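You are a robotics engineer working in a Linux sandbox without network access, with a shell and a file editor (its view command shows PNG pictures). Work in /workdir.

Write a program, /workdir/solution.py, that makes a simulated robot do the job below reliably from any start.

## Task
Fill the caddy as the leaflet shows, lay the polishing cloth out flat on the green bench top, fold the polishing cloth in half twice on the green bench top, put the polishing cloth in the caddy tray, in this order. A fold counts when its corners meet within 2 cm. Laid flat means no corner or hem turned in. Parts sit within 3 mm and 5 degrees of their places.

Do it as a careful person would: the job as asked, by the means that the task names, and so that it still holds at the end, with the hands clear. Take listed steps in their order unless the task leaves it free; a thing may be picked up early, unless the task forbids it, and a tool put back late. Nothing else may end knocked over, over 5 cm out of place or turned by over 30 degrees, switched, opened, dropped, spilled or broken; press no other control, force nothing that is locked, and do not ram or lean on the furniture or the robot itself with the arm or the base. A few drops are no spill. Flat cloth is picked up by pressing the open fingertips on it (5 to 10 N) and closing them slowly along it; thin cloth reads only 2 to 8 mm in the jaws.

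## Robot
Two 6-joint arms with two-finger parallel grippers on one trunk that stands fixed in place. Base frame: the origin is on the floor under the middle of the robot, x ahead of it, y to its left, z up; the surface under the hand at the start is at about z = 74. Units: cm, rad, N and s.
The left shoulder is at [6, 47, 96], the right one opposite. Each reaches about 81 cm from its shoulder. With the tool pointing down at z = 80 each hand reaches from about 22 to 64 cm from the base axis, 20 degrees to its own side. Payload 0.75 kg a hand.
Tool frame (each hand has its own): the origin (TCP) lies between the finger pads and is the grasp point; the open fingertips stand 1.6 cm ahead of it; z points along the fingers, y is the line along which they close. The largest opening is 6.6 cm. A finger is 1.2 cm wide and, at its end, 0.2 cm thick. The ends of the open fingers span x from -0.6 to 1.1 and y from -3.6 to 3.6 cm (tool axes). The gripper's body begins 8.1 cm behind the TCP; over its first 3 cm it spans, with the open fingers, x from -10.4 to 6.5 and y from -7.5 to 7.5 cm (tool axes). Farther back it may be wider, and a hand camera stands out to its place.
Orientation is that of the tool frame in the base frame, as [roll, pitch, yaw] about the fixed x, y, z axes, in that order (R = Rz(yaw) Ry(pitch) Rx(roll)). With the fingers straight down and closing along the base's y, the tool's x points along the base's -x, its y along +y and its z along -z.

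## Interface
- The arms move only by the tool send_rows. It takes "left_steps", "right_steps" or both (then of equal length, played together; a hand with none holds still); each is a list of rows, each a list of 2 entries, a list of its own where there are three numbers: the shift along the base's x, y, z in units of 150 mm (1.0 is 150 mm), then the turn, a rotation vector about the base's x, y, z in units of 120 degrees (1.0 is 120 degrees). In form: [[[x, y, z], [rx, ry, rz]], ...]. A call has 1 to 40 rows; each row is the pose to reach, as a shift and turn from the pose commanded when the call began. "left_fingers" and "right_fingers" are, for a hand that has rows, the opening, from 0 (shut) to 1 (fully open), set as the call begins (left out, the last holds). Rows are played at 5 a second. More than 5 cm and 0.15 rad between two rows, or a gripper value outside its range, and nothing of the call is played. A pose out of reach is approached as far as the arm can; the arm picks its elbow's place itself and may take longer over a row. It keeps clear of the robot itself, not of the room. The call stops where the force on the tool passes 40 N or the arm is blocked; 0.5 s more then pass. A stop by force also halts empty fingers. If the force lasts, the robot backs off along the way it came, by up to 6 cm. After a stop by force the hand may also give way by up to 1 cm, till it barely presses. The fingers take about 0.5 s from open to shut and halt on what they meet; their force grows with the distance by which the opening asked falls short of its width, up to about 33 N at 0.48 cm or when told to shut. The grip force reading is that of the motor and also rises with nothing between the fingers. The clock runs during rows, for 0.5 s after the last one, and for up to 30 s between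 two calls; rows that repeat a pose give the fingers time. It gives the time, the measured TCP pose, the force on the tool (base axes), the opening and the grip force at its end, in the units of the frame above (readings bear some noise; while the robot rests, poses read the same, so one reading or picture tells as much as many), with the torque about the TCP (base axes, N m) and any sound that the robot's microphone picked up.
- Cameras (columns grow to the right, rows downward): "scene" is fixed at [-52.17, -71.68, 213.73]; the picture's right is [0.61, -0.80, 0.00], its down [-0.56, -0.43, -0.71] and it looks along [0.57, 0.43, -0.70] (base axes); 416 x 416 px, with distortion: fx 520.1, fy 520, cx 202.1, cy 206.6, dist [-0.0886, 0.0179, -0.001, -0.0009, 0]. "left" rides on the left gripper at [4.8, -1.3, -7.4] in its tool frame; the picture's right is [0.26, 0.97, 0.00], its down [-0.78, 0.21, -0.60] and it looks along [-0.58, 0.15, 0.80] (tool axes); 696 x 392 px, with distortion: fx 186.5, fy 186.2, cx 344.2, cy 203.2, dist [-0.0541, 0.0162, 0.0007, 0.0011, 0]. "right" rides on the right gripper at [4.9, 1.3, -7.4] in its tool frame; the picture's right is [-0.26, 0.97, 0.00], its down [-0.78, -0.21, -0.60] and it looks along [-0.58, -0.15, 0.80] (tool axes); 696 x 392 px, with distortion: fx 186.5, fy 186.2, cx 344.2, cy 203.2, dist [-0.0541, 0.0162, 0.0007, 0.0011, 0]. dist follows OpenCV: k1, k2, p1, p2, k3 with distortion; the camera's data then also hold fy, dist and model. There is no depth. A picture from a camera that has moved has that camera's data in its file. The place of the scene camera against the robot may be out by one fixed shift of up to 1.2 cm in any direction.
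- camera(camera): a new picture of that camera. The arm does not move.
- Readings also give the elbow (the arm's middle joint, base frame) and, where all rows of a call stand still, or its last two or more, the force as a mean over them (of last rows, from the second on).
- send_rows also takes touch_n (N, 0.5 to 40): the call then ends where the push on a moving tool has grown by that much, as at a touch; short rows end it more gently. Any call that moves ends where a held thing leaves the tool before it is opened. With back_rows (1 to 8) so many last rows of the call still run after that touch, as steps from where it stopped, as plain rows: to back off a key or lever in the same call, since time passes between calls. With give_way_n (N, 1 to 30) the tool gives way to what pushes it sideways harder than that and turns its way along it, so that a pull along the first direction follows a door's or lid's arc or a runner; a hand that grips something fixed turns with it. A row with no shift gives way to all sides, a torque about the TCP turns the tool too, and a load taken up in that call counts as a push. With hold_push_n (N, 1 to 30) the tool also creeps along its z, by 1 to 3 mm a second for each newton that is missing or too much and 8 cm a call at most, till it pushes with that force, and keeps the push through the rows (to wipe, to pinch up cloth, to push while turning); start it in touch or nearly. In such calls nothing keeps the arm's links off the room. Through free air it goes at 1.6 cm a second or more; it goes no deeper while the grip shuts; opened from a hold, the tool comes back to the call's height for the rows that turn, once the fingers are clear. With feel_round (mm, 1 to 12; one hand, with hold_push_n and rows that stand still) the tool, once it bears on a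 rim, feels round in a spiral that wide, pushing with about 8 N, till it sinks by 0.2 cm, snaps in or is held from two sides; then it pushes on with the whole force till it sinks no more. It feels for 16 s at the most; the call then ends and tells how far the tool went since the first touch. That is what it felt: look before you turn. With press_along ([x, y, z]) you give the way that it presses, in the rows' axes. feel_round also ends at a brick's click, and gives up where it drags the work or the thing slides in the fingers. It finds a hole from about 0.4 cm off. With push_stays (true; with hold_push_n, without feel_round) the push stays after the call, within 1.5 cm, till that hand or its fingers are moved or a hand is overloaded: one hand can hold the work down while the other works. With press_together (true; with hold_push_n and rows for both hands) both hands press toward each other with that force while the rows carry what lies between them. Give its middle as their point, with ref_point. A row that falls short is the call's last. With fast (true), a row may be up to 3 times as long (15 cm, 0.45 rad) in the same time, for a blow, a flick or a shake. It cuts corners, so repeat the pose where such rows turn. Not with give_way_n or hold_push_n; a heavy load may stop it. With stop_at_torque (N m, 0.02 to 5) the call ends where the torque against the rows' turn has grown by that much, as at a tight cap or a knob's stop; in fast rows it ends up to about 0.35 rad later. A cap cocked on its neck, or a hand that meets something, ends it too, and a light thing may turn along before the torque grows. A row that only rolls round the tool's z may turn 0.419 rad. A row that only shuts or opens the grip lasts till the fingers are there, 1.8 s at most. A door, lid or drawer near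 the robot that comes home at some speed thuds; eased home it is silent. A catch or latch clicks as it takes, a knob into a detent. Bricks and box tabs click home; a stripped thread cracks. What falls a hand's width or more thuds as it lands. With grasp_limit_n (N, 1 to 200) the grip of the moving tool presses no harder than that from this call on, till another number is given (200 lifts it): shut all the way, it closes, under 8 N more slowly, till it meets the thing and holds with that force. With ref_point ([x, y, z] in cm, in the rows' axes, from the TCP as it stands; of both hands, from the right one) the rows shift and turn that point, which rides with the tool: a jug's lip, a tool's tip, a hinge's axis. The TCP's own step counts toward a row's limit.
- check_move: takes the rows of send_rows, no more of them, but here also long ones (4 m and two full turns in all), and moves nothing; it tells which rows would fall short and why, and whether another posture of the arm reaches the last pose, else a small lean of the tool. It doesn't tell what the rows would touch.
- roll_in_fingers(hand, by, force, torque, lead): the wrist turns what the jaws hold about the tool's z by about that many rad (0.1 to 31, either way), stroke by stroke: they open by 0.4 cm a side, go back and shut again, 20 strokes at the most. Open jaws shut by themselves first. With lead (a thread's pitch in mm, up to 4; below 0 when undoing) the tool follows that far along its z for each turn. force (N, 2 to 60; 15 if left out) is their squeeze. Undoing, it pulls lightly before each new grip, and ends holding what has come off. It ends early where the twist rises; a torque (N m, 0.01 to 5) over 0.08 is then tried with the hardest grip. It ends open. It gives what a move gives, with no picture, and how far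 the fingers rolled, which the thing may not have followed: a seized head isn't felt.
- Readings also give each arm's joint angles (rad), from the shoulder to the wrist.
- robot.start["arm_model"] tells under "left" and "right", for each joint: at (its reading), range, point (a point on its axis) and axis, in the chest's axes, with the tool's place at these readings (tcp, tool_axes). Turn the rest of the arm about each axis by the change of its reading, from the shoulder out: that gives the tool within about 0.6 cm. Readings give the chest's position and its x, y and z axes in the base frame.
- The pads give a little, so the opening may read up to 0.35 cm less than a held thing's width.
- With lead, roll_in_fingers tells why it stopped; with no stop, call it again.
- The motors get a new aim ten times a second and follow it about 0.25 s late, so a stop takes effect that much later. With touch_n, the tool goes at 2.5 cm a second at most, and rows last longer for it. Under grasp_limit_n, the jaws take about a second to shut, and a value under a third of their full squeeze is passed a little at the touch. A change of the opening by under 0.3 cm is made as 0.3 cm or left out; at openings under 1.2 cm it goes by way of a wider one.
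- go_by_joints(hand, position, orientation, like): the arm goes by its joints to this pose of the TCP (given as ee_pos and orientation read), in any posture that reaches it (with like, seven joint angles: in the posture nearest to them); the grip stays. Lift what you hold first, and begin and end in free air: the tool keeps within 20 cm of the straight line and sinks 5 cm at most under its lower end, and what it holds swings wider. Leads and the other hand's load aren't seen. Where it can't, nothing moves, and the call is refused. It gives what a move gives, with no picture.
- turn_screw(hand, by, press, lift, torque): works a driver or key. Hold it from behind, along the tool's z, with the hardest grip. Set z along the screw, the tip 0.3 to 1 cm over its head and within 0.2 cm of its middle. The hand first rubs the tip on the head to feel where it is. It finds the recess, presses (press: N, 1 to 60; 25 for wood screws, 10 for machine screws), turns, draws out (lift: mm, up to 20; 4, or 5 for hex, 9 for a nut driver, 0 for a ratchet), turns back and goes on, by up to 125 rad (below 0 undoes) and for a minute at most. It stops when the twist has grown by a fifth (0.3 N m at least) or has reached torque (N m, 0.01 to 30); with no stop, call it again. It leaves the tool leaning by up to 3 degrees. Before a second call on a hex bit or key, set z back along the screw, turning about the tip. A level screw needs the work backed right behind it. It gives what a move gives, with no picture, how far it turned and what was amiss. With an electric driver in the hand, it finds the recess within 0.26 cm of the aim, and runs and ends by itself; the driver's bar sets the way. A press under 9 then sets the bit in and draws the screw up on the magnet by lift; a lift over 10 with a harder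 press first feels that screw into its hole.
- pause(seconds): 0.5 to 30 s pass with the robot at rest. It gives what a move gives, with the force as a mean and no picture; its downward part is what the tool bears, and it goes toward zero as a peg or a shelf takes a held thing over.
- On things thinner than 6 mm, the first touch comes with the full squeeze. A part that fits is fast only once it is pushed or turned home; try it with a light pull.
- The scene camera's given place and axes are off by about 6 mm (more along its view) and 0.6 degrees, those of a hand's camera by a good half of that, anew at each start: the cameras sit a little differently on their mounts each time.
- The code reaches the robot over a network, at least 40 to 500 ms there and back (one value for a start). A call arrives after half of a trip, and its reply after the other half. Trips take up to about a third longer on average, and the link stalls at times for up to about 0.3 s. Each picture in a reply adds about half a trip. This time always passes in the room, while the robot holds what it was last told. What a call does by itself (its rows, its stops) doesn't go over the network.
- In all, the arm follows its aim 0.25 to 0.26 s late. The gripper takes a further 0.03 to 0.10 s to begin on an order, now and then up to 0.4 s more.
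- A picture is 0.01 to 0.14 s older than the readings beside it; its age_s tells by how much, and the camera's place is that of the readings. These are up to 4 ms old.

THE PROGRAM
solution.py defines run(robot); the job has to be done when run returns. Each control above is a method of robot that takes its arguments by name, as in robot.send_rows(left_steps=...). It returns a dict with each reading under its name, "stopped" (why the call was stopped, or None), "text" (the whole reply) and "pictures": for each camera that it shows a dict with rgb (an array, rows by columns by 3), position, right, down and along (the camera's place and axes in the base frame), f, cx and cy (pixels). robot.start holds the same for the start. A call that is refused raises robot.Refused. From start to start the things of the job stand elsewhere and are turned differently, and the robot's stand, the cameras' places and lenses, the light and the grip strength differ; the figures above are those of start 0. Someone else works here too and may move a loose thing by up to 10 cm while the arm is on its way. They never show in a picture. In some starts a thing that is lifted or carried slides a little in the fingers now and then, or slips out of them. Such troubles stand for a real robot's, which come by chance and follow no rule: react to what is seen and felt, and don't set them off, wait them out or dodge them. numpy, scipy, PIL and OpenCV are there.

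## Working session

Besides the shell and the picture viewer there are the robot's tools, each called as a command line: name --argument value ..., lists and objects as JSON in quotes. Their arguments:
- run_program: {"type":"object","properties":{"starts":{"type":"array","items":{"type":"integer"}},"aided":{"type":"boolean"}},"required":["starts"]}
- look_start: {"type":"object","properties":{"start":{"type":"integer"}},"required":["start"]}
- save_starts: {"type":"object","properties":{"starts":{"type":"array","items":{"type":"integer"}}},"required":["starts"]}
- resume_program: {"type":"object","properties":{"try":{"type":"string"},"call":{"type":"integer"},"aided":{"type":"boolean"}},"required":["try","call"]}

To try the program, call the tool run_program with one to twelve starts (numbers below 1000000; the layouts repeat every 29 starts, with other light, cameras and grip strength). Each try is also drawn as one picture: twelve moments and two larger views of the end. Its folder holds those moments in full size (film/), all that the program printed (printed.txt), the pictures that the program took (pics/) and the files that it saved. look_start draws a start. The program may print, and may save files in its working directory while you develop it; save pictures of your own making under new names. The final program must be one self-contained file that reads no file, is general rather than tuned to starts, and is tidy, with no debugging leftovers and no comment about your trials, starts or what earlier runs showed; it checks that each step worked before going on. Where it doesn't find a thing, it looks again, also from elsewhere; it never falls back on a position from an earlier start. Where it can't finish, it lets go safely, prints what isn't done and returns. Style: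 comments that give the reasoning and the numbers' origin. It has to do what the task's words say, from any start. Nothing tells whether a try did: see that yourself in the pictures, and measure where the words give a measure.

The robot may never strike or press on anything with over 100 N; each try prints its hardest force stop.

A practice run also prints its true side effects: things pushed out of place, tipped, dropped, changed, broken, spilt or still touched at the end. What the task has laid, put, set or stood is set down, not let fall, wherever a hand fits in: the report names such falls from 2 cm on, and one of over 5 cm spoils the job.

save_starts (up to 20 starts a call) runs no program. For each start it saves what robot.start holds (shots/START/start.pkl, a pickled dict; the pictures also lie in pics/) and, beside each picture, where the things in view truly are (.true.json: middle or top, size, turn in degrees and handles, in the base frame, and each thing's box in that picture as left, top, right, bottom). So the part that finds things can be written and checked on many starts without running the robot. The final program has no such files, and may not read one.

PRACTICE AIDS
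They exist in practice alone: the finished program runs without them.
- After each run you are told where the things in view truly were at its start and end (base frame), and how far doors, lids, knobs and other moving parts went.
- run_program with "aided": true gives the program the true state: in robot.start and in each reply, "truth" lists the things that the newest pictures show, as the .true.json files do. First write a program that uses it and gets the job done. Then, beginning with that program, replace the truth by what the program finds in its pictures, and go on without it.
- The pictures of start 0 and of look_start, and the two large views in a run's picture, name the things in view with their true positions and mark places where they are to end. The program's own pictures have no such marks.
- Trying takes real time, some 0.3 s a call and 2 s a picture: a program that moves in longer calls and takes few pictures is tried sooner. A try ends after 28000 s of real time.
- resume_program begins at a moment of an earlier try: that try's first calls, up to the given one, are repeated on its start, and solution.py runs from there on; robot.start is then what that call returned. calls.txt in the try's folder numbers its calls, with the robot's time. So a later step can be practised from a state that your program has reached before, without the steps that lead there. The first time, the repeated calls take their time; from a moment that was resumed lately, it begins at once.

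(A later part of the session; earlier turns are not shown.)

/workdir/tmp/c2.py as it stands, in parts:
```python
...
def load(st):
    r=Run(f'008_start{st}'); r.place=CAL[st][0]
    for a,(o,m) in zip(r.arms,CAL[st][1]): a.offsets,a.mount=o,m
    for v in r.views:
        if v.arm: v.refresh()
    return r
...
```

View /workdir/tmp/v.png

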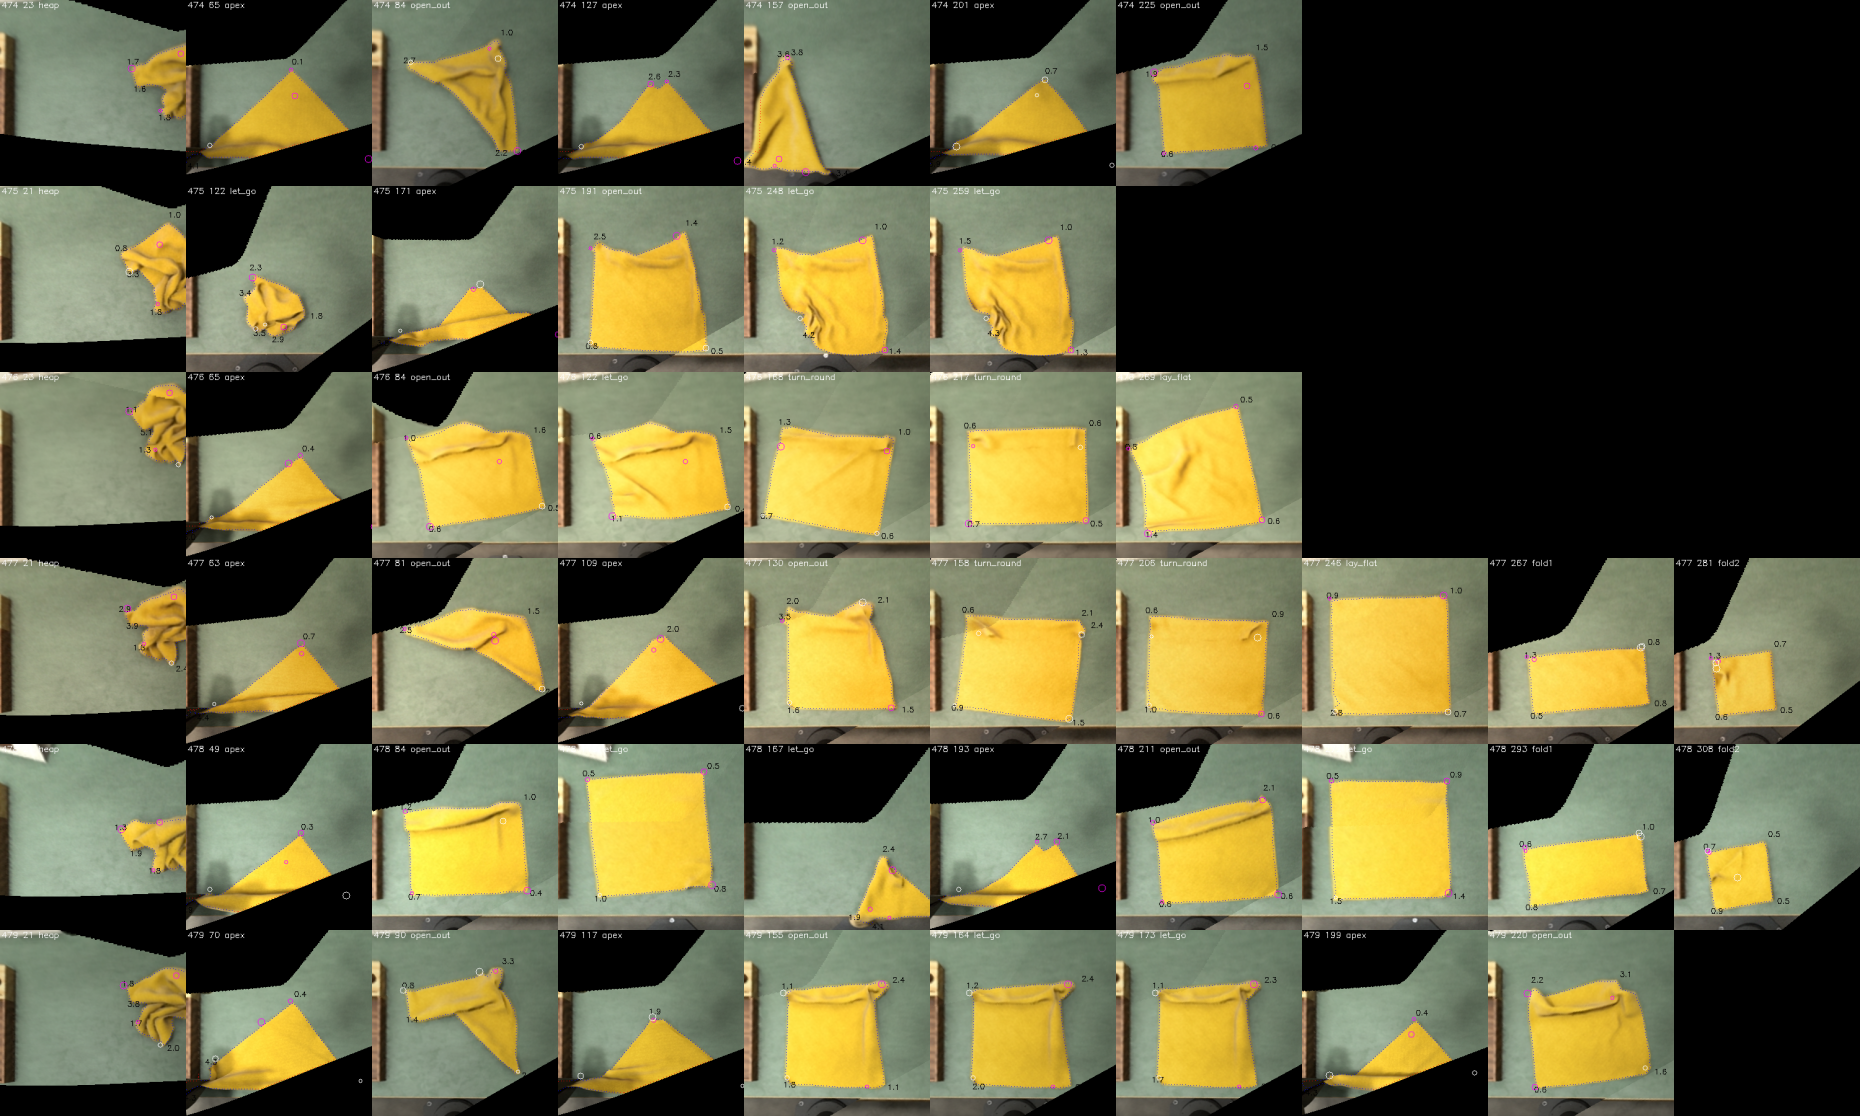

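```bash
cd /workdir; for s in 471 472 477 478; do echo "== $s"; sed -n '/^FLAT True\|^LOOK let_go 272/,$p' runs/025_start$s/log.txt | grep -v "level" | cut -c1-260; done
```

```text
== 471
FLAT True [['pleat', 4, -1, 0, 0]]
  sighted left 168 [0.6, -0.4] [0.0, -0.2] 0.01 [0.8899999856948853, 0.9300000071525574] [43.77, 2.45, 74.2] 4.01
  sighted right 170 [-0.2, -0.4] [0.2, -0.4] -0.4 [0.9300000071525574, 0.9399999976158142] [44.04, -25.92, 74.2] 0.0
  pressed [[[0.33, -0.03, -0.12], 8.0], [[0.23, 0.08, 0.31], 9.4]]
  shut [[[0.57, -0.05, -0.08], 0.23, 29.9], [[0.27, 0.11, 0.31], 0.27, 10.1]]
  up [0.23, 0.27] 443.2 T[[31.7,4.0,0.1],[30.9,-27.4,0.1],[57.9,-26.7,0.1],[55.5,4.5,0.3]] open 0.83 top 76.4
  hang 449.4 [0.0, 0.0] 28.77 T[[46.2,0.4,2.1],[52.0,-29.2,2.6],[50.5,-27.6,3.0],[51.4,1.8,4.5]] open 0.11 top 92.1
  laid T[[44.5,1.4,0.1],[46.5,-30.2,0.1],[46.1,-28.4,0.3],[44.2,2.5,0.8]] open 0.44 top 77.0
LOOK fold1 188 468.3 1 0.5 [15.41, 31.26, 15.62, 32.43] 0.94 T[[43.4,-0.2,0.1],[46.6,-31.4,0.1],[46.2,-30.4,0.3],[42.7,0.5,0.9]] open 0.51 top 76.0
  hover right 190 [0.0, -0.2] 0.9300000071525574 yaw [4.0, 0.0, 0.0] c2 [-7.9, -1.5]
  pressed [[[-0.04, -0.02, 0.26], 9.3]]
  shut [[[0.19, -0.25, 0.48], 0.43, 33.2]]
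  up [0.23] 484.2 T[[43.4,-0.2,0.1],[45.7,-31.8,0.9],[45.4,-30.8,0.9],[42.8,0.4,0.9]] open 0.5 top 77.2
  over [0.65, -0.29, 0.41] 0.23 T[[43.4,-0.2,0.1],[41.5,-0.4,1.2],[38.8,1.0,1.8],[42.8,0.4,0.9]] open 0.26 top 77.9
  open T[[43.5,0.3,0.1],[41.3,-0.1,0.9],[39.1,2.0,0.5],[42.7,0.9,0.8]] open 0.27 top 77.6
LOOK fold2 204 499.0 1 0.26 [15.11, 15.92, 15.92, 16.62] 1.04 T[[43.4,0.5,0.1],[40.5,0.5,0.8],[38.7,2.1,0.5],[42.6,1.0,0.7]] open 0.27 top 77.6
  hover left 207 [0.4, -0.4] 0.8899999856948853 yaw [-85.0, 8.0, 0.0] c2 [-10.0, -11.0]
  pressed [[[0.08, -0.12, -0.27], 11.8]]
  shut [[[-0.25, -0.62, -0.5], 0.2, 32.6]]
  up [0.2] 520.0 T[[43.4,0.5,0.1],[40.2,0.9,0.8],[39.1,2.5,0.5],[42.7,1.0,0.7]] open 0.26 top 77.7
  over tray 0.2 T[[47.9,2.9,0.1],[47.9,24.4,6.6],[47.8,26.6,7.5],[47.7,4.0,0.1]] open 0.21 top 96.2
  placed T[[47.3,3.4,0.1],[45.6,24.9,0.7],[43.5,27.0,0.8],[47.5,4.9,0.1]] open 0.28 top 79.3
END 220 541.0 T[[47.3,3.4,0.1],[45.8,24.9,0.7],[43.7,27.0,0.9],[47.5,4.9,0.1]] open 0.31 top 79.2
== 472
FLAT True [['scoop', 4.5, 0.7, 0, 0.17]]
  sighted left 275 [0.2, 0.8] [0.2, 0.2] -0.41 [0.9399999976158142, 0.8700000047683716] [43.97, 1.29, 74.2] 8.02
  sighted right 277 [0.0, 0.0] [0.0, -0.2] 0.0 [0.9399999976158142, 0.949999988079071] [44.67, -26.85, 74.2] 0.0
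  pressed [[[0.32, -0.25, -0.03], 10.2], [[-0.07, 0.03, 0.03], 10.7]]
  shut [[[0.43, -0.39, -0.02], 0.28, 6.1], [[0.04, 0.11, 0.03], 0.3, 4.4]]
  up [0.28, 0.29] 601.0 T[[57.3,3.9,0.1],[58.1,-26.9,0.1],[31.2,-28.3,0.2],[30.3,3.1,0.1]] open 0.88 top 76.8
  hang 606.9 [0.0, 0.0] 28.56 T[[49.6,1.2,2.2],[50.4,-28.4,3.3],[50.3,-28.7,2.5],[48.6,1.3,2.1]] open 0.07 top 92.2
  laid T[[44.3,3.2,0.3],[46.3,-28.1,0.3],[46.6,-28.5,0.1],[44.4,3.2,0.1]] open 0.43 top 77.6
LOOK fold1 295 624.2 1 0.48 [15.29, 30.57, 15.31, 31.13] 0.74 T[[43.7,1.3,0.3],[45.4,-29.7,0.3],[46.1,-29.8,0.1],[43.8,1.5,0.1]] open 0.5 top 75.7
  hover right 297 [0.0, 0.0] 0.9399999976158142 yaw [4.0, 0.0, 0.0] c1 [-6.9, -0.9]
  pressed [[[-0.16, -0.08, 0.0], 6.2]]
  shut [[[-0.14, -0.04, 0.06], 0.46, 24.3]]
  up [0.22] 638.2 T[[43.9,-0.4,0.3],[43.8,-31.2,0.7],[44.7,-31.5,0.1],[44.0,0.1,0.1]] open 0.48 top 77.9
  over [0.23, -0.08, 0.06] 0.23 T[[44.0,-0.3,0.3],[42.0,1.6,2.3],[43.5,-0.2,1.2],[44.1,0.1,0.1]] open 0.25 top 77.6
  open T[[44.0,-0.3,0.3],[42.2,2.1,1.3],[43.5,0.1,0.9],[44.1,0.2,0.1]] open 0.26 top 77.6
LOOK fold2 311 651.4 1 0.25 [15.79, 13.28, 15.61, 18.19] 1.89 T[[44.0,-0.3,0.3],[42.3,2.3,0.9],[43.5,0.1,0.8],[44.1,0.2,0.1]] open 0.26 top 77.7
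  hover left 314 [0.2, -0.8] 0.8199999928474426 yaw [-87.0, 8.0, -0.0] c2 [-14.7, -9.4]
  pressed [[[0.21, -0.35, 0.01], 14.3]]
  shut [[[-0.37, -0.73, -0.25], 0.21, 24.2]]
  up [0.21] 670.3 T[[44.2,-0.4,0.3],[42.8,2.2,0.9],[43.6,0.5,0.7],[44.1,0.0,0.1]] open 0.25 top 77.6
  over tray 0.21 T[[45.6,6.0,0.1],[46.3,23.6,4.1],[47.5,22.9,5.0],[45.4,6.3,1.1]] open 0.19 top 95.6
  placed T[[46.7,7.0,0.2],[44.9,24.4,0.7],[46.9,23.9,0.9],[45.4,7.2,0.6]] open 0.24 top 79.8
END 328 689.5 T[[46.5,6.8,0.1],[44.9,24.4,0.7],[47.0,23.9,0.7],[45.3,7.2,0.6]] open 0.25 top 79.7
== 477
FLAT True [['scoop', 4.5, 0.7, 0, 0.09]]
  sighted left 248 [0.0, 0.6] [0.4, 0.4] -0.61 [0.7400000095367432, 0.8299999833106995] [43.2, 1.28, 74.2] 8.02
  sighted right 250 [-0.2, 0.0] [0.2, 0.2] 0.04 [0.9200000166893005, 0.949999988079071] [43.85, -26.89, 74.2] 0.0
  pressed [[[-0.03, 0.13, 0.05], 9.4], [[-0.01, -0.08, 0.02], 10.7]]
  shut [[[-0.03, 0.03, 0.06], 0.65, 4.0], [[0.0, -0.05, 0.02], 0.26, 21.3]]
  up [0.23, 0.26] 592.3 T[[56.9,3.6,0.1],[30.1,2.3,1.3],[30.3,-28.1,0.1],[57.5,-27.3,0.1]] open 0.89 top 76.7
  hang 598.1 [0.0, 0.0] 28.75 T[[50.9,1.3,3.0],[49.0,-0.1,3.4],[50.8,-28.1,2.5],[51.4,-27.5,2.8]] open 0.08 top 92.2
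  laid T[[43.6,2.6,0.1],[42.9,0.3,0.1],[46.1,-29.1,0.5],[46.3,-28.3,0.4]] open 0.41 top 77.2
LOOK fold1 267 620.0 1 0.49 [15.28, 31.09, 15.56, 31.0] 0.87 T[[43.5,0.6,0.1],[42.7,-1.3,0.1],[46.2,-30.4,0.6],[45.9,-30.0,0.7]] open 0.5 top 75.5
  hover right 269 [0.2, 0.2] 0.8999999761581421 yaw [5.0, 0.0, 0.0] c3 [-7.3, -1.3]
  pressed [[[-0.02, -0.01, -0.0], 10.3]]
  shut [[[0.42, 0.29, 0.08], 0.24, 33.3]]
  up [0.24] 632.4 T[[43.5,0.5,0.1],[42.7,-1.3,0.1],[44.8,-31.0,0.7],[45.0,-30.6,0.5]] open 0.49 top 78.7
  over [0.97, -0.43, -0.14] 0.24 T[[43.6,0.6,0.1],[42.7,-1.3,0.1],[42.0,-0.3,2.1],[40.8,-0.9,0.4]] open 0.26 top 77.3
  open T[[43.1,1.1,0.1],[42.3,-0.9,0.1],[41.6,-0.3,2.8],[40.2,-0.4,0.4]] open 0.26 top 77.3
LOOK fold2 281 646.1 1 0.25 [15.16, 15.36, 15.54, 16.01] 0.72 T[[43.1,1.1,0.1],[42.3,-0.9,0.1],[41.7,-0.2,2.8],[40.2,-0.4,0.4]] open 0.26 top 77.3
  hover left 284 [0.4, 0.0] 0.8999999761581421 yaw [-84.0, 8.0, -0.0] c3 [-11.3, -8.4]
  pressed [[[0.12, 0.02, 0.17], 10.7]]
  shut [[[-0.28, -0.73, 0.49], 0.23, 33.3]]
  up [0.2] 664.3 T[[43.7,1.2,0.1],[42.7,-0.7,0.1],[42.5,0.1,2.7],[40.9,-0.1,0.4]] open 0.25 top 77.2
  over tray 0.16 T[[46.8,17.5,1.0],[46.7,15.6,1.9],[50.3,24.0,3.2],[49.6,23.9,2.5]] open 0.12 top 93.0
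  placed T[[46.9,17.4,0.7],[46.0,15.8,0.8],[48.5,22.6,3.7],[48.9,23.7,3.0]] open 0.2 top 79.5
END 297 683.8 T[[46.9,17.4,0.7],[46.0,15.7,0.9],[48.9,22.8,3.7],[49.3,23.8,3.2]] open 0.21 top 79.4
== 478
LOOK let_go 272 659.3 2 0.99 [31.91, 31.33, 30.84, 31.03] 1.1 T[[28.7,1.9,0.6],[60.1,3.1,0.1],[60.0,-28.0,0.1],[29.9,-28.5,0.1]] open 0.98 top 75.0
  sighted left 274 [0.0, -0.2] [0.6, -0.2] 0.2 [0.949999988079071, 0.9300000071525574] [44.43, 1.41, 74.2] 8.02
  sighted right 276 [-0.2, -0.2] [0.4, -0.4] -0.4 [0.8799999952316284, 0.949999988079071] [44.08, -26.99, 74.2] 0.0
  pressed [[[0.05, -0.31, -0.03], 9.1], [[-0.05, 0.04, 0.22], 6.9]]
  shut [[[-0.07, -0.47, -0.07], 0.26, 8.3], [[-0.11, 0.06, 0.21], 0.73, 3.3]]
  up [0.26, 0.23] 691.4 T[[30.3,2.6,0.6],[58.0,3.3,0.1],[57.5,-28.1,0.1],[30.8,-28.6,0.1]] open 0.89 top 76.3
  hang 697.8 [0.0, 0.0] 28.61 T[[45.9,-0.5,2.6],[46.6,0.9,2.5],[50.6,-28.0,2.4],[50.8,-28.0,3.0]] open 0.07 top 92.0
  laid T[[42.2,2.2,0.1],[43.3,3.0,0.1],[45.9,-28.1,0.5],[44.7,-28.8,1.1]] open 0.42 top 78.1
LOOK fold1 293 717.3 1 0.5 [15.48, 31.09, 15.43, 31.99] 0.62 T[[41.3,0.8,0.1],[42.2,1.1,0.1],[46.1,-29.6,0.8],[45.1,-30.1,1.0]] open 0.5 top 76.0
  hover right 295 [0.0, 0.0] 0.8500000238418579 yaw [6.0, 0.0, 0.0] c3 [-7.1, -0.9]
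  pressed [[[0.12, 0.06, 0.18], 9.9]]
  shut [[[0.25, 0.64, 0.55], 0.26, 23.7]]
  up [0.26] 732.9 T[[41.5,0.6,0.1],[42.3,0.9,0.1],[45.2,-30.3,0.9],[44.1,-30.5,1.3]] open 0.49 top 76.7
  over [0.98, -0.21, 0.3] 0.26 T[[41.5,0.6,0.1],[42.3,0.9,0.1],[42.2,0.9,1.0],[35.4,-6.5,3.0]] open 0.26 top 77.8
  open T[[40.7,1.3,0.1],[41.3,1.8,0.1],[41.3,1.8,0.5],[34.9,-6.5,2.4]] open 0.26 top 76.4
LOOK fold2 308 748.2 1 0.26 [15.7, 15.94, 15.94, 16.2] 0.49 T[[40.7,1.3,0.1],[41.3,1.8,0.1],[41.3,1.8,0.5],[34.0,-6.1,1.4]] open 0.26 top 76.4
Traceback (most recent call last):
  File "solution.py", line 2562, in run
    try: main(spy)
         ~~~~^^^^^
  File "solution.py", line 2634, in main
    F.put_in_tray(O)
    ~~~~~~~~~~~~~^^^
  File "solution.py", line 2521, in put_in_tray
    pinch, depth = self.scoop_side(arm, outline, 0, 0.2)
                   ~~~~~~~~~~~~~~~^^^^^^^^^^^^^^^^^^^^^^
  File "solution.py", line 2492, in scoop_side
    pinch = self.best_of(arm, near, square, [(spot, square, 0)], SCOOP, dip)
  File "solution.py", line 1999, in best_of
    raise Trouble(f"the {arm.name} hand can't reach the cloth at {np.round(tip[:2])}")
<run_path>.Trouble: the left hand can't reach the cloth at [27. -8.]
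```

```bash
cd /workdir; cat tmp/pics.py; for s in 471 472 477 478; do ls runs/025_start$s/pics | grep png | tail -14 | tr '\n' ' '; echo; done
```

```text
import sys; sys.path.insert(0,'/workdir/tmp')
from dev import *
# pics.py cols scale crop run:n,n,n ...
ims=[]; sc=float(sys.argv[2]); x0,y0,x1,y1=map(int,sys.argv[3].split(','))
for a in sys.argv[4:]:
    d,ns=a.split(':'); d='/workdir/runs/'+d; L=pickle.load(open(d+'/log.pkl','rb'))
    F={c:[f for f in sorted(glob.glob(d+f'/pics/*_{c}.png')) if not os.path.basename(f).startswith('000_')] for c in('left','right','scene')}
    M={e['n']:F[e['args']['camera']].pop(0) for e in L if e['call']=='camera' and F[e['args']['camera']]}
    for n in ns.split(','):
        im=np.array(Image.open(M[int(n)]).convert('RGB')); im=im if 'scene' in M[int(n)] else im[y0:y1,x0:x1]
        im=cv2.resize(im,None,fx=sc,fy=sc,interpolation=cv2.INTER_CUBIC); cv2.putText(im,d[-3:]+' '+n,(3,14),0,.5,(255,255,255)); ims.append(im)
show(ims,int(sys.argv[1]))
197_right.png 199_right.png 201_right.png 203_left.png 206_right.png 218_scene.png 225_right.png 227_right.png 236_right.png 242_right.png 246_left.png 252_left.png 254_scene.png 259_left.png 
310_right.png 312_right.png 314_right.png 317_left.png 319_right.png 330_scene.png 337_right.png 339_right.png 347_right.png 354_right.png 357_left.png 364_left.png 367_scene.png 372_left.png 
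282_right.png 284_right.png 286_right.png 289_left.png 291_right.png 301_scene.png 308_right.png 310_right.png 317_right.png 323_right.png 326_left.png 333_left.png 335_scene.png 340_left.png 
283_right.png 291_right.png 294_right.png 300_right.png 302_scene.png 313_right.png 316_right.png 318_left.png 320_right.png 331_scene.png 338_right.png 340_right.png 347_right.png 354_right.png 
```

```bash
cd /workdir; python3 - <<'E'
import pickle
for s in (471,472,477,478):
    L=pickle.load(open(f'runs/025_start{s}/log.pkl','rb'))
    print(s,[(e['n'],e['args']['camera'][0]) for e in L if e['call']=='camera'][-9:])
E
```

```text
471 [(181, 's'), (188, 'r'), (190, 'r'), (198, 'r'), (204, 'r'), (207, 'l'), (213, 'l'), (215, 's'), (220, 'l')]
472 [(288, 's'), (295, 'r'), (297, 'r'), (305, 'r'), (311, 'r'), (314, 'l'), (321, 'l'), (323, 's'), (328, 'l')]
477 [(260, 's'), (267, 'r'), (269, 'r'), (275, 'r'), (281, 'r'), (284, 'l'), (290, 'l'), (292, 's'), (297, 'l')]
478 [(270, 'r'), (272, 'r'), (274, 'l'), (276, 'r'), (286, 's'), (293, 'r'), (295, 'r'), (302, 'r'), (308, 'r')]
```

```bash
cd /workdir; python3 tmp/pics.py 5 0.9 130,40,560,392 025_start471:190,198,204,213,220 025_start472:297,305,311,321,328 025_start477:269,275,281,290,297 025_start478:295,302,308
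```

```text
(no output)
```

View /workdir/tmp/v.png

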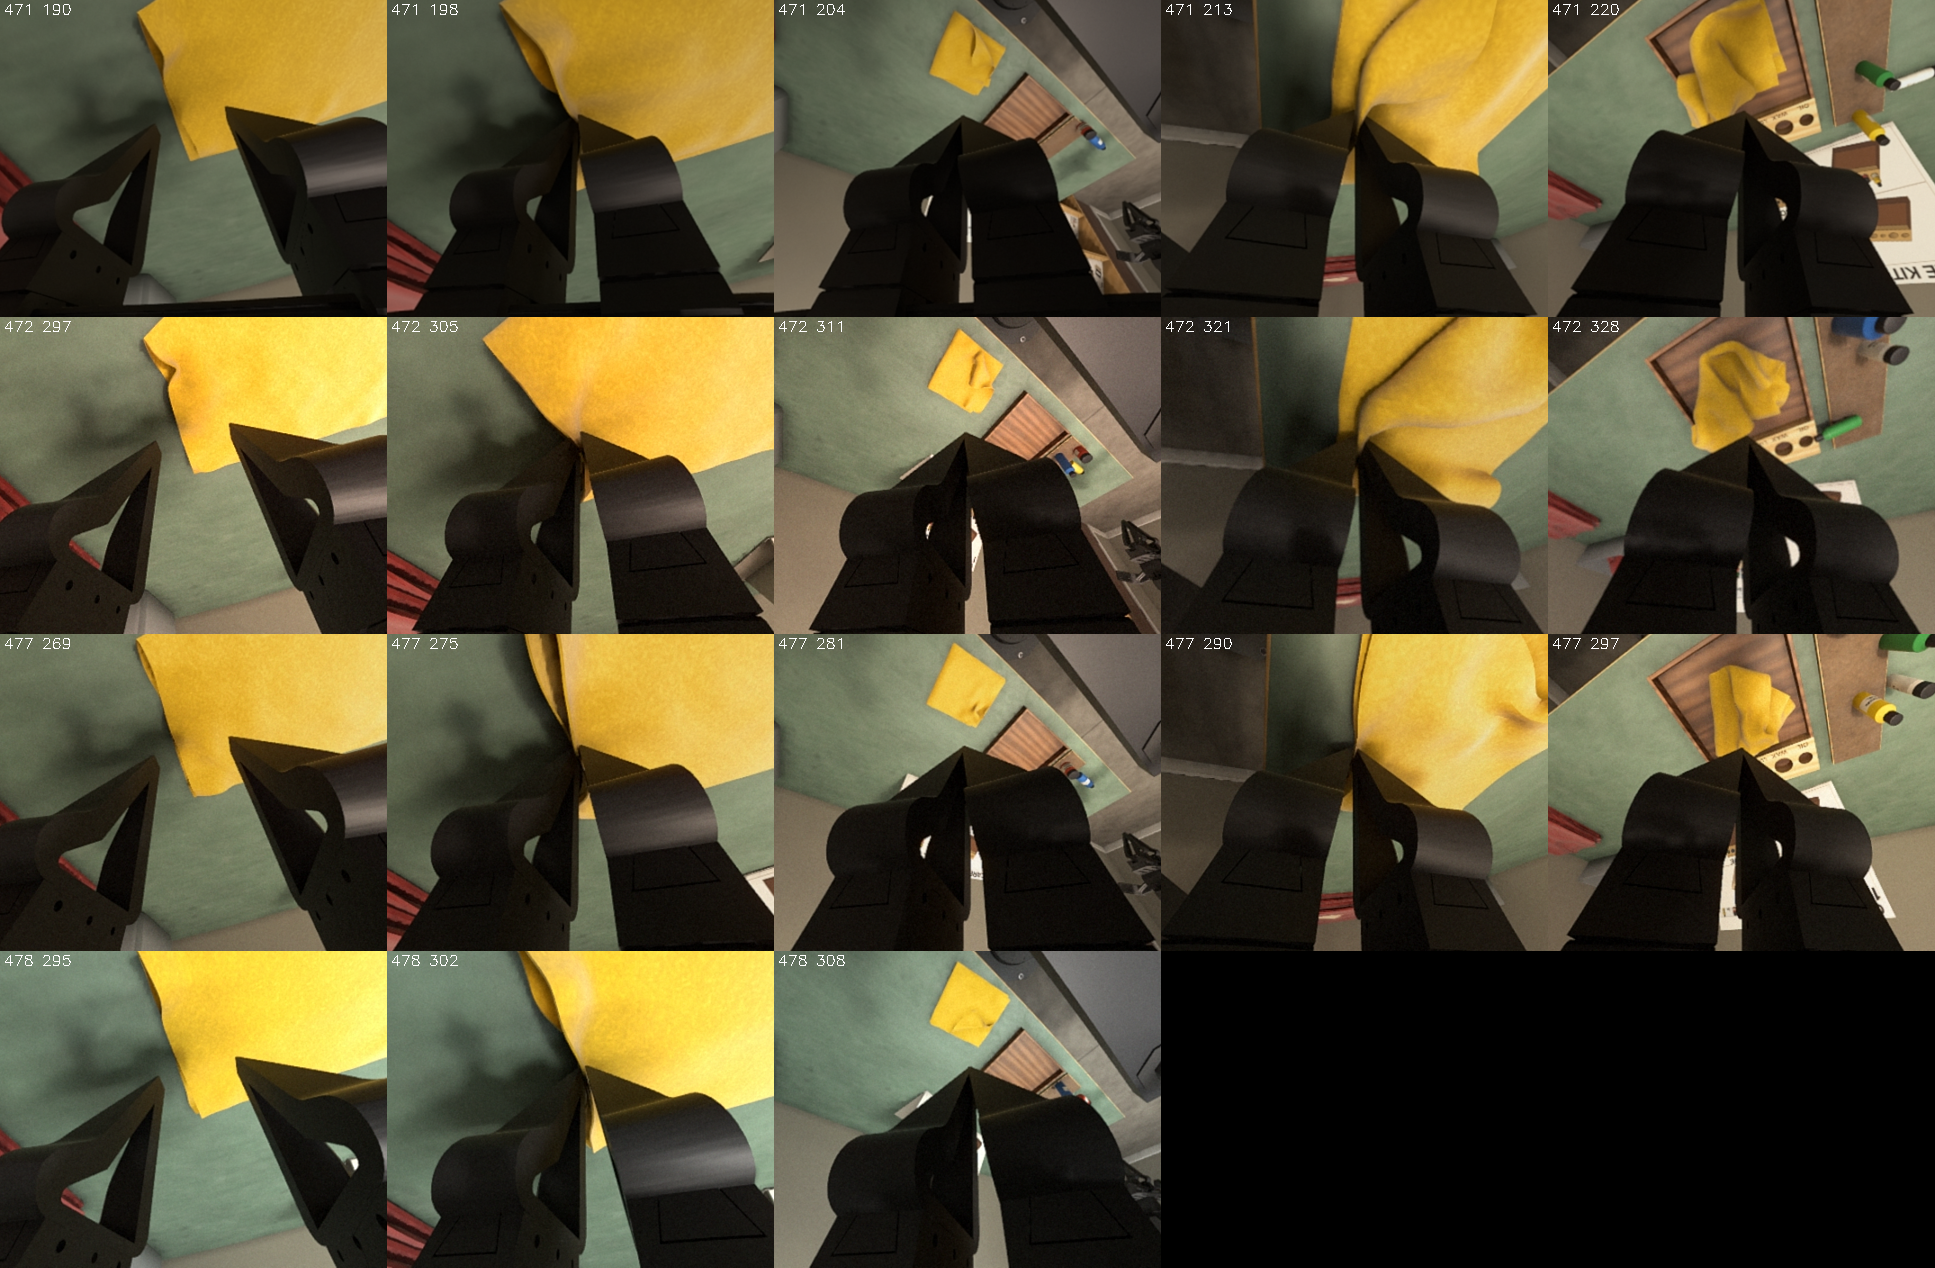

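```bash
cd /workdir; for s in 470 472 475 476; do echo "== $s"; grep -B22 "couldn't be pinched" runs/025_start$s/log.txt | grep -v "^   level" | cut -c1-170; done; echo; grep -n -B3 -A1 "left the tool\|slipped" runs/025_start47[38]/log.txt | cut -c1-330
```

```text
== 470
  hover left 169 [0.6, 0.2] 0.949999988079071 yaw [48.0, 0.0, -0.0] c0 [-0.1, 0.1]
  pressed [[[0.23, -0.12, -0.1], 7.2]]
  shut [[[0.04, -0.12, -0.12], 0.0, 25.8]]
  up [0.0] 409.1 T[[27.9,1.5,0.1],[58.3,2.9,0.1],[59.4,-27.8,0.1],[29.0,-28.5,0.2]] open 0.96 top 75.4
  hover left 179 [0.8, 0.2] 0.8600000143051147 yaw [48.0, 0.0, -0.0] c0 [-0.2, 0.2]
  pressed [[[0.04, -0.13, -0.12], 13.1]]
  shut [[[-0.12, -0.3, -0.12], 0.0, 1.8]]
  up [0.0] 425.2 T[[28.0,1.4,0.1],[58.3,2.9,0.1],[59.4,-27.8,0.1],[29.0,-28.5,0.2]] open 0.96 top 75.4
  hover left 187 [0.8, -0.0] 0.8600000143051147 yaw [48.0, 0.0, -0.0] c0 [-0.3, 0.1]
  pressed [[[-0.01, -0.03, -0.14], 8.0]]
  shut [[[-0.11, 0.02, -0.11], 0.16, 4.4]]
  up [0.03] 443.6 T[[27.7,1.7,0.1],[57.3,3.5,0.1],[58.9,-27.0,0.1],[28.5,-28.0,0.2]] open 0.96 top 75.5
TROUBLE the cloth couldn't be pinched up
== 472
  shut [[[-0.55, 0.07, 0.14], 0.42, 4.9]]
  up [0.2] 155.0 T[[41.3,-15.8,0.1],[30.5,-34.5,0.1],[46.1,-22.3,0.1],[31.0,3.9,1.6]] open 0.44 top 80.3
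  hang 159.4 [-90.0, 90.0] 23.43 T[[24.4,-0.6,8.8],[18.5,-26.8,6.5],[21.0,-24.2,18.2],[22.2,0.8,29.5]] open 0.17 top 108.1
  laid T[[31.8,-0.5,0.1],[33.0,-31.4,0.1],[45.1,-25.4,0.1],[51.4,2.0,2.5]] open 0.67 top 81.3
LOOK open_out 73 178.4 1 0.68 [22.38, 30.39, 22.24, 30.04] 2.69 T[[31.8,-0.5,0.1],[33.0,-31.4,0.1],[45.2,-25.2,0.1],[51.7,1.4,0.2]] open 0.68 top 78.0
  near [[0.53, 'c0 [-0.1, -0.6]', -39], [0.58, 'c1 [-0.1, 0.0]', 49]] 30.3
  hover left 75 [0.2, 0.4] 0.9700000286102295 yaw [-88.0, 0.0, 45.0] c0 [0.1, -0.2]
  pressed [[[-0.06, 0.07, -0.03], 11.2]]
  shut [[[-0.14, -0.14, -0.35], 0.16, 21.8]]
  up [0.15] 193.4 T[[32.3,-1.0,0.1],[32.7,-31.0,0.1],[45.2,-25.2,0.1],[51.7,1.4,0.2]] open 0.67 top 78.0
  hover right 84 [-0.4, 0.6] 0.9399999976158142 yaw [92.0, 0.0, -45.0] c1 [0.1, -0.2]
  pressed [[[-0.19, -0.06, -0.01], 10.4]]
  shut [[[-0.16, 0.05, -0.29], 0.0, 19.1]]
  up [0.0] 206.9 T[[31.8,-1.8,0.2],[32.5,-30.6,0.1],[45.2,-25.2,0.1],[51.7,1.4,0.2]] open 0.66 top 77.9
  hover right 94 [-0.2, 0.6] 0.9300000071525574 yaw [92.0, 0.0, -45.0] c1 [0.2, -0.2]
  pressed [[[-0.04, -0.0, 0.04], 10.0]]
  shut [[[-0.17, 0.19, -0.26], 0.0, 18.7]]
  up [0.0] 217.6 T[[31.8,-1.9,0.4],[32.5,-30.4,0.1],[45.2,-25.2,0.1],[51.7,1.4,0.2]] open 0.66 top 77.9
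  hover right 103 [-0.2, 0.6] 0.9200000166893005 yaw [92.0, 0.0, -45.0] c1 [0.2, -0.4]
  pressed [[[0.04, -0.14, 0.0], 9.2]]
  shut [[[0.14, -0.03, -0.24], 0.0, 0.5]]
  up [0.0] 228.6 T[[31.9,-2.0,0.5],[32.5,-30.4,0.1],[45.2,-25.2,0.1],[51.7,1.4,0.2]] open 0.66 top 77.9
TROUBLE the cloth couldn't be pinched up
== 475
  hover right 204 [-1.0, 1.0] 0.9300000071525574 yaw [-41.0, 0.0, -0.0] c2 [-0.5, -0.3]
  pressed [[[-0.02, 0.04, 0.17], 10.8]]
  shut [[[-0.13, -0.12, 0.15], 0.0, 25.8]]
  up [0.0] 463.6 T[[52.8,2.9,0.1],[28.2,1.8,0.9],[25.7,-27.1,0.3],[55.8,-21.0,0.1]] open 0.83 top 76.8
  hover right 213 [-0.6, 1.4] 0.8899999856948853 yaw [-41.0, 0.0, -0.0] c2 [-0.4, -0.4]
  pressed [[[0.14, 0.12, 0.18], 14.2]]
  shut [[[0.32, 0.23, 0.17], 0.0, 25.5]]
  up [0.0] 479.1 T[[52.7,3.0,0.1],[28.1,1.9,0.9],[26.0,-26.9,0.3],[55.7,-21.0,0.1]] open 0.82 top 76.8
  hover right 224 [-0.2, 1.6] 0.8899999856948853 yaw [-41.0, 0.0, -0.0] c2 [-0.3, -0.4]
  pressed [[[0.14, 0.08, 0.18], 8.5]]
  shut [[[0.13, 0.08, 0.19], 0.0, 25.2]]
  up [0.0] 496.8 T[[52.8,2.9,0.1],[28.1,1.9,1.0],[25.9,-26.8,0.2],[55.4,-21.0,0.1]] open 0.81 top 76.7
TROUBLE the cloth couldn't be pinched up
== 476
  hover right 67 [0.2, 0.0] 0.9700000286102295 yaw [90.0, 0.0, 0.0] c1 [-0.4, -0.2]
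  pressed [[[0.08, 0.05, 0.27], 10.1]]
  shut [[[0.39, 0.03, 0.26], 0.27, 5.1]]
  up [0.25] 202.4 T[[30.9,4.2,4.1],[45.2,-21.1,0.1],[28.5,-39.5,0.1],[44.6,-17.3,0.4]] open 0.44 top 80.2
  hang 207.3 [-90.0, 90.0] 23.1 T[[21.8,0.8,31.5],[22.2,-22.2,19.4],[19.0,-29.1,7.1],[23.8,-3.7,5.3]] open 0.18 top 107.4
  laid T[[51.0,2.2,4.2],[46.0,-23.3,0.1],[34.0,-34.8,0.8],[28.4,-4.5,0.1]] open 0.74 top 80.5
LOOK open_out 84 232.8 2 0.75 [26.32, 30.24, 22.54, 31.79] 2.45 T[[52.2,1.8,0.1],[45.9,-23.3,0.1],[34.0,-34.8,0.8],[28.4,-4.5,0.1]] open 0.76 top 78.2
  near [[0.57, 'c3 [-0.0, -0.5]', -32], [0.52, 'c2 [-0.5, -0.2]', 55]] 30.51
  hover left 86 [0.0, 0.6] 0.9599999785423279 yaw [-80.0, 4.0, 45.0] c3 [-0.0, 0.1]
  pressed [[[0.01, -0.05, 0.13], 9.7]]
  shut [[[-0.51, -0.47, -0.24], 0.13, 27.3]]
  up [0.0] 251.7 T[[52.1,1.8,0.1],[45.9,-23.3,0.1],[33.9,-34.8,0.8],[29.4,-4.0,0.1]] open 0.75 top 78.2
  hover left 95 [1.0, 0.6] 0.9300000071525574 yaw [-80.0, 4.0, 45.0] c3 [-0.0, -0.4]
  pressed [[[0.15, 0.01, 0.12], 11.1]]
  shut [[[0.07, -0.07, -0.17], 0.0, 19.7]]
  up [0.0] 266.6 T[[52.1,1.8,0.1],[45.9,-23.3,0.1],[33.9,-34.8,0.7],[30.3,-3.8,0.1]] open 0.74 top 78.2
  hover left 104 [1.8, 0.6] 0.8899999856948853 yaw [-80.0, 4.0, 45.0] c3 [-0.1, -0.6]
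  pressed [[[-0.04, 0.03, 0.12], 10.0]]
  shut [[[-0.19, -0.17, -0.2], 0.0, 20.3]]
  up [0.0] 282.6 T[[52.1,1.8,0.1],[45.9,-23.3,0.1],[33.7,-34.6,0.7],[31.2,-3.5,0.1]] open 0.73 top 78.2
TROUBLE the cloth couldn't be pinched up

runs/025_start473/log.txt-31-  pressed [[[-0.01, -0.05, 0.07], 10.8]]
runs/025_start473/log.txt-32-  shut [[[0.1, 0.03, 0.09], 0.41, 5.2]]
runs/025_start473/log.txt-33-  up [0.12] 240.7 T[[34.8,-32.1,1.7],[48.7,-19.3,0.1],[55.8,-0.2,0.9],[54.2,-22.3,0.2]] open 0.43 top 77.3
runs/025_start473/log.txt:34:  carry stopped stopped in row 37 (right hand): the held thing left the tool; the commanded pose is now the measured one [[[36.49, -6.71, 124.77], [0.92, 0.3, 0.65, -0.01, 1.55, -0.68], [-4.0, -6.0, -8.9]]]
runs/025_start473/log.txt:35:TROUBLE the hands were stopped: stopped in row 37 (right hand): the held thing left the tool; the commanded pose is now the measured one
runs/025_start473/log.txt-36-LOOK let_go 110 263.2 1 0.24 [10.66, 30.42, 23.81, 7.95] 7.24 T[[39.0,10.5,1.4],[41.9,-9.2,1.9],[31.1,-8.3,0.2],[41.0,-8.6,0.3]] open 0.24 top 79.7
--
runs/025_start478/log.txt-42-  shut [[[0.86, 0.37, -0.07], 0.13, 23.8]]
runs/025_start478/log.txt-43-  up [0.13] 250.5 T[[30.2,0.5,0.3],[51.9,2.0,0.1],[49.1,-24.2,0.1],[30.8,-28.9,3.3]] open 0.7 top 78.1
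runs/025_start478/log.txt-44-  hang 257.6 [-90.0, 90.0] 26.53 T[[64.6,0.5,29.3],[61.5,1.0,3.0],[64.5,-25.6,0.9],[65.2,-27.7,31.8]] open 0.1 top 107.3
runs/025_start478/log.txt:45:  carry stopped stopped in row 25 (left hand): the held thing left the tool; the commanded pose is now the measured one [[[33.71, 1.39, 83.43], [1.03, 0.76, 1.15, -0.04, 1.22, -0.42], [3.0, -5.7, 0.5]], [[33.45, -27.01, 83.43], [0.65, 0.21, 2.13, -0.03, 0.75, -0.87], [2.0, 2.0, 0.3]]]
runs/025_start478/log.txt:46:TROUBLE the hands were stopped: stopped in row 25 (left hand): the held thing left the tool; the commanded pose is now the measured one
runs/025_start478/log.txt-47-LOOK let_go 115 293.1 2 0.99 [32.04, 30.89, 30.81, 31.15] 0.58 T[[29.4,-0.3,0.5],[60.5,3.1,0.2],[62.6,-28.2,0.1],[32.1,-30.4,0.1]] open 0.98 top 75.7
--
runs/025_start478/log.txt-77-  shut [[[0.4, 0.21, 0.2], 0.49, 3.5]]
runs/025_start478/log.txt-78-  up [0.2] 378.8 T[[28.5,-3.1,0.1],[58.0,4.7,0.2],[60.3,-26.8,0.1],[31.2,-27.1,0.1]] open 0.93 top 77.0
runs/025_start478/log.txt-79-  hang 383.6 [-134.0, -49.0] 24.39 T[[18.3,-5.4,27.9],[23.8,2.8,4.4],[23.6,-28.4,2.9],[20.5,-27.4,26.2]] open 0.18 top 105.9
runs/025_start478/log.txt:80:  carry stopped stopped in row 12 (left hand): the held thing left the tool; the commanded pose is now the measured one [[[30.26, -1.28, 90.18], [1.1, 0.55, 1.33, -0.01, 1.03, -1.11], [1.7, -2.5, 1.0]], [[29.75, -27.55, 89.21], [0.7, -0.13, 2.35, -0.02, 0.65, 1.6], [2.5, 1.6, 1.2]]]
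runs/025_start478/log.txt:81:TROUBLE the hands were stopped: stopped in row 12 (left hand): the held thing left the tool; the commanded pose is now the measured one
runs/025_start478/log.txt-82-LOOK let_go 167 415.1 1 0.22 [19.13, 28.89, 3.51, 23.7] 3.43 T[[23.3,-28.1,-15.3],[25.5,-22.9,-23.1],[24.2,-44.1,0.1],[36.0,-28.9,0.2]] open 0.28 top 77.0
--
runs/025_start478/log.txt-122-  shut [[[1.06, -0.06, -0.08], 0.82, 18.4]]
runs/025_start478/log.txt-123-  up [0.79] 616.0 T[[28.0,-2.3,0.1],[49.0,0.9,0.1],[54.9,-28.4,0.1],[29.1,-29.7,3.4]] open 0.76 top 77.8
runs/025_start478/log.txt-124-  hang 623.2 [-90.0, 90.0] 26.5 T[[64.2,0.5,28.8],[62.8,2.1,3.1],[63.2,-27.3,3.4],[63.9,-26.8,32.9]] open 0.1 top 107.8
runs/025_start478/log.txt:125:  carry stopped stopped in row 27 (left hand): the held thing left the tool; the commanded pose is now the measured one [[[32.08, 1.35, 81.37], [1.06, 0.77, 1.23, -0.03, 1.14, -0.39], [2.5, -3.0, -0.8]], [[31.97, -26.43, 81.76], [0.68, 0.23, 2.18, -0.02, 0.68, -0.84], [2.5, 2.2, 0.1]]]
runs/025_start478/log.txt:126:TROUBLE the cloth has slipped out
runs/025_start478/log.txt-127-LOOK let_go 272 659.3 2 0.99 [31.91, 31.33, 30.84, 31.03] 1.1 T[[28.7,1.9,0.6],[60.1,3.1,0.1],[60.0,-28.0,0.1],[29.9,-28.5,0.1]] open 0.98 top 75.0
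```

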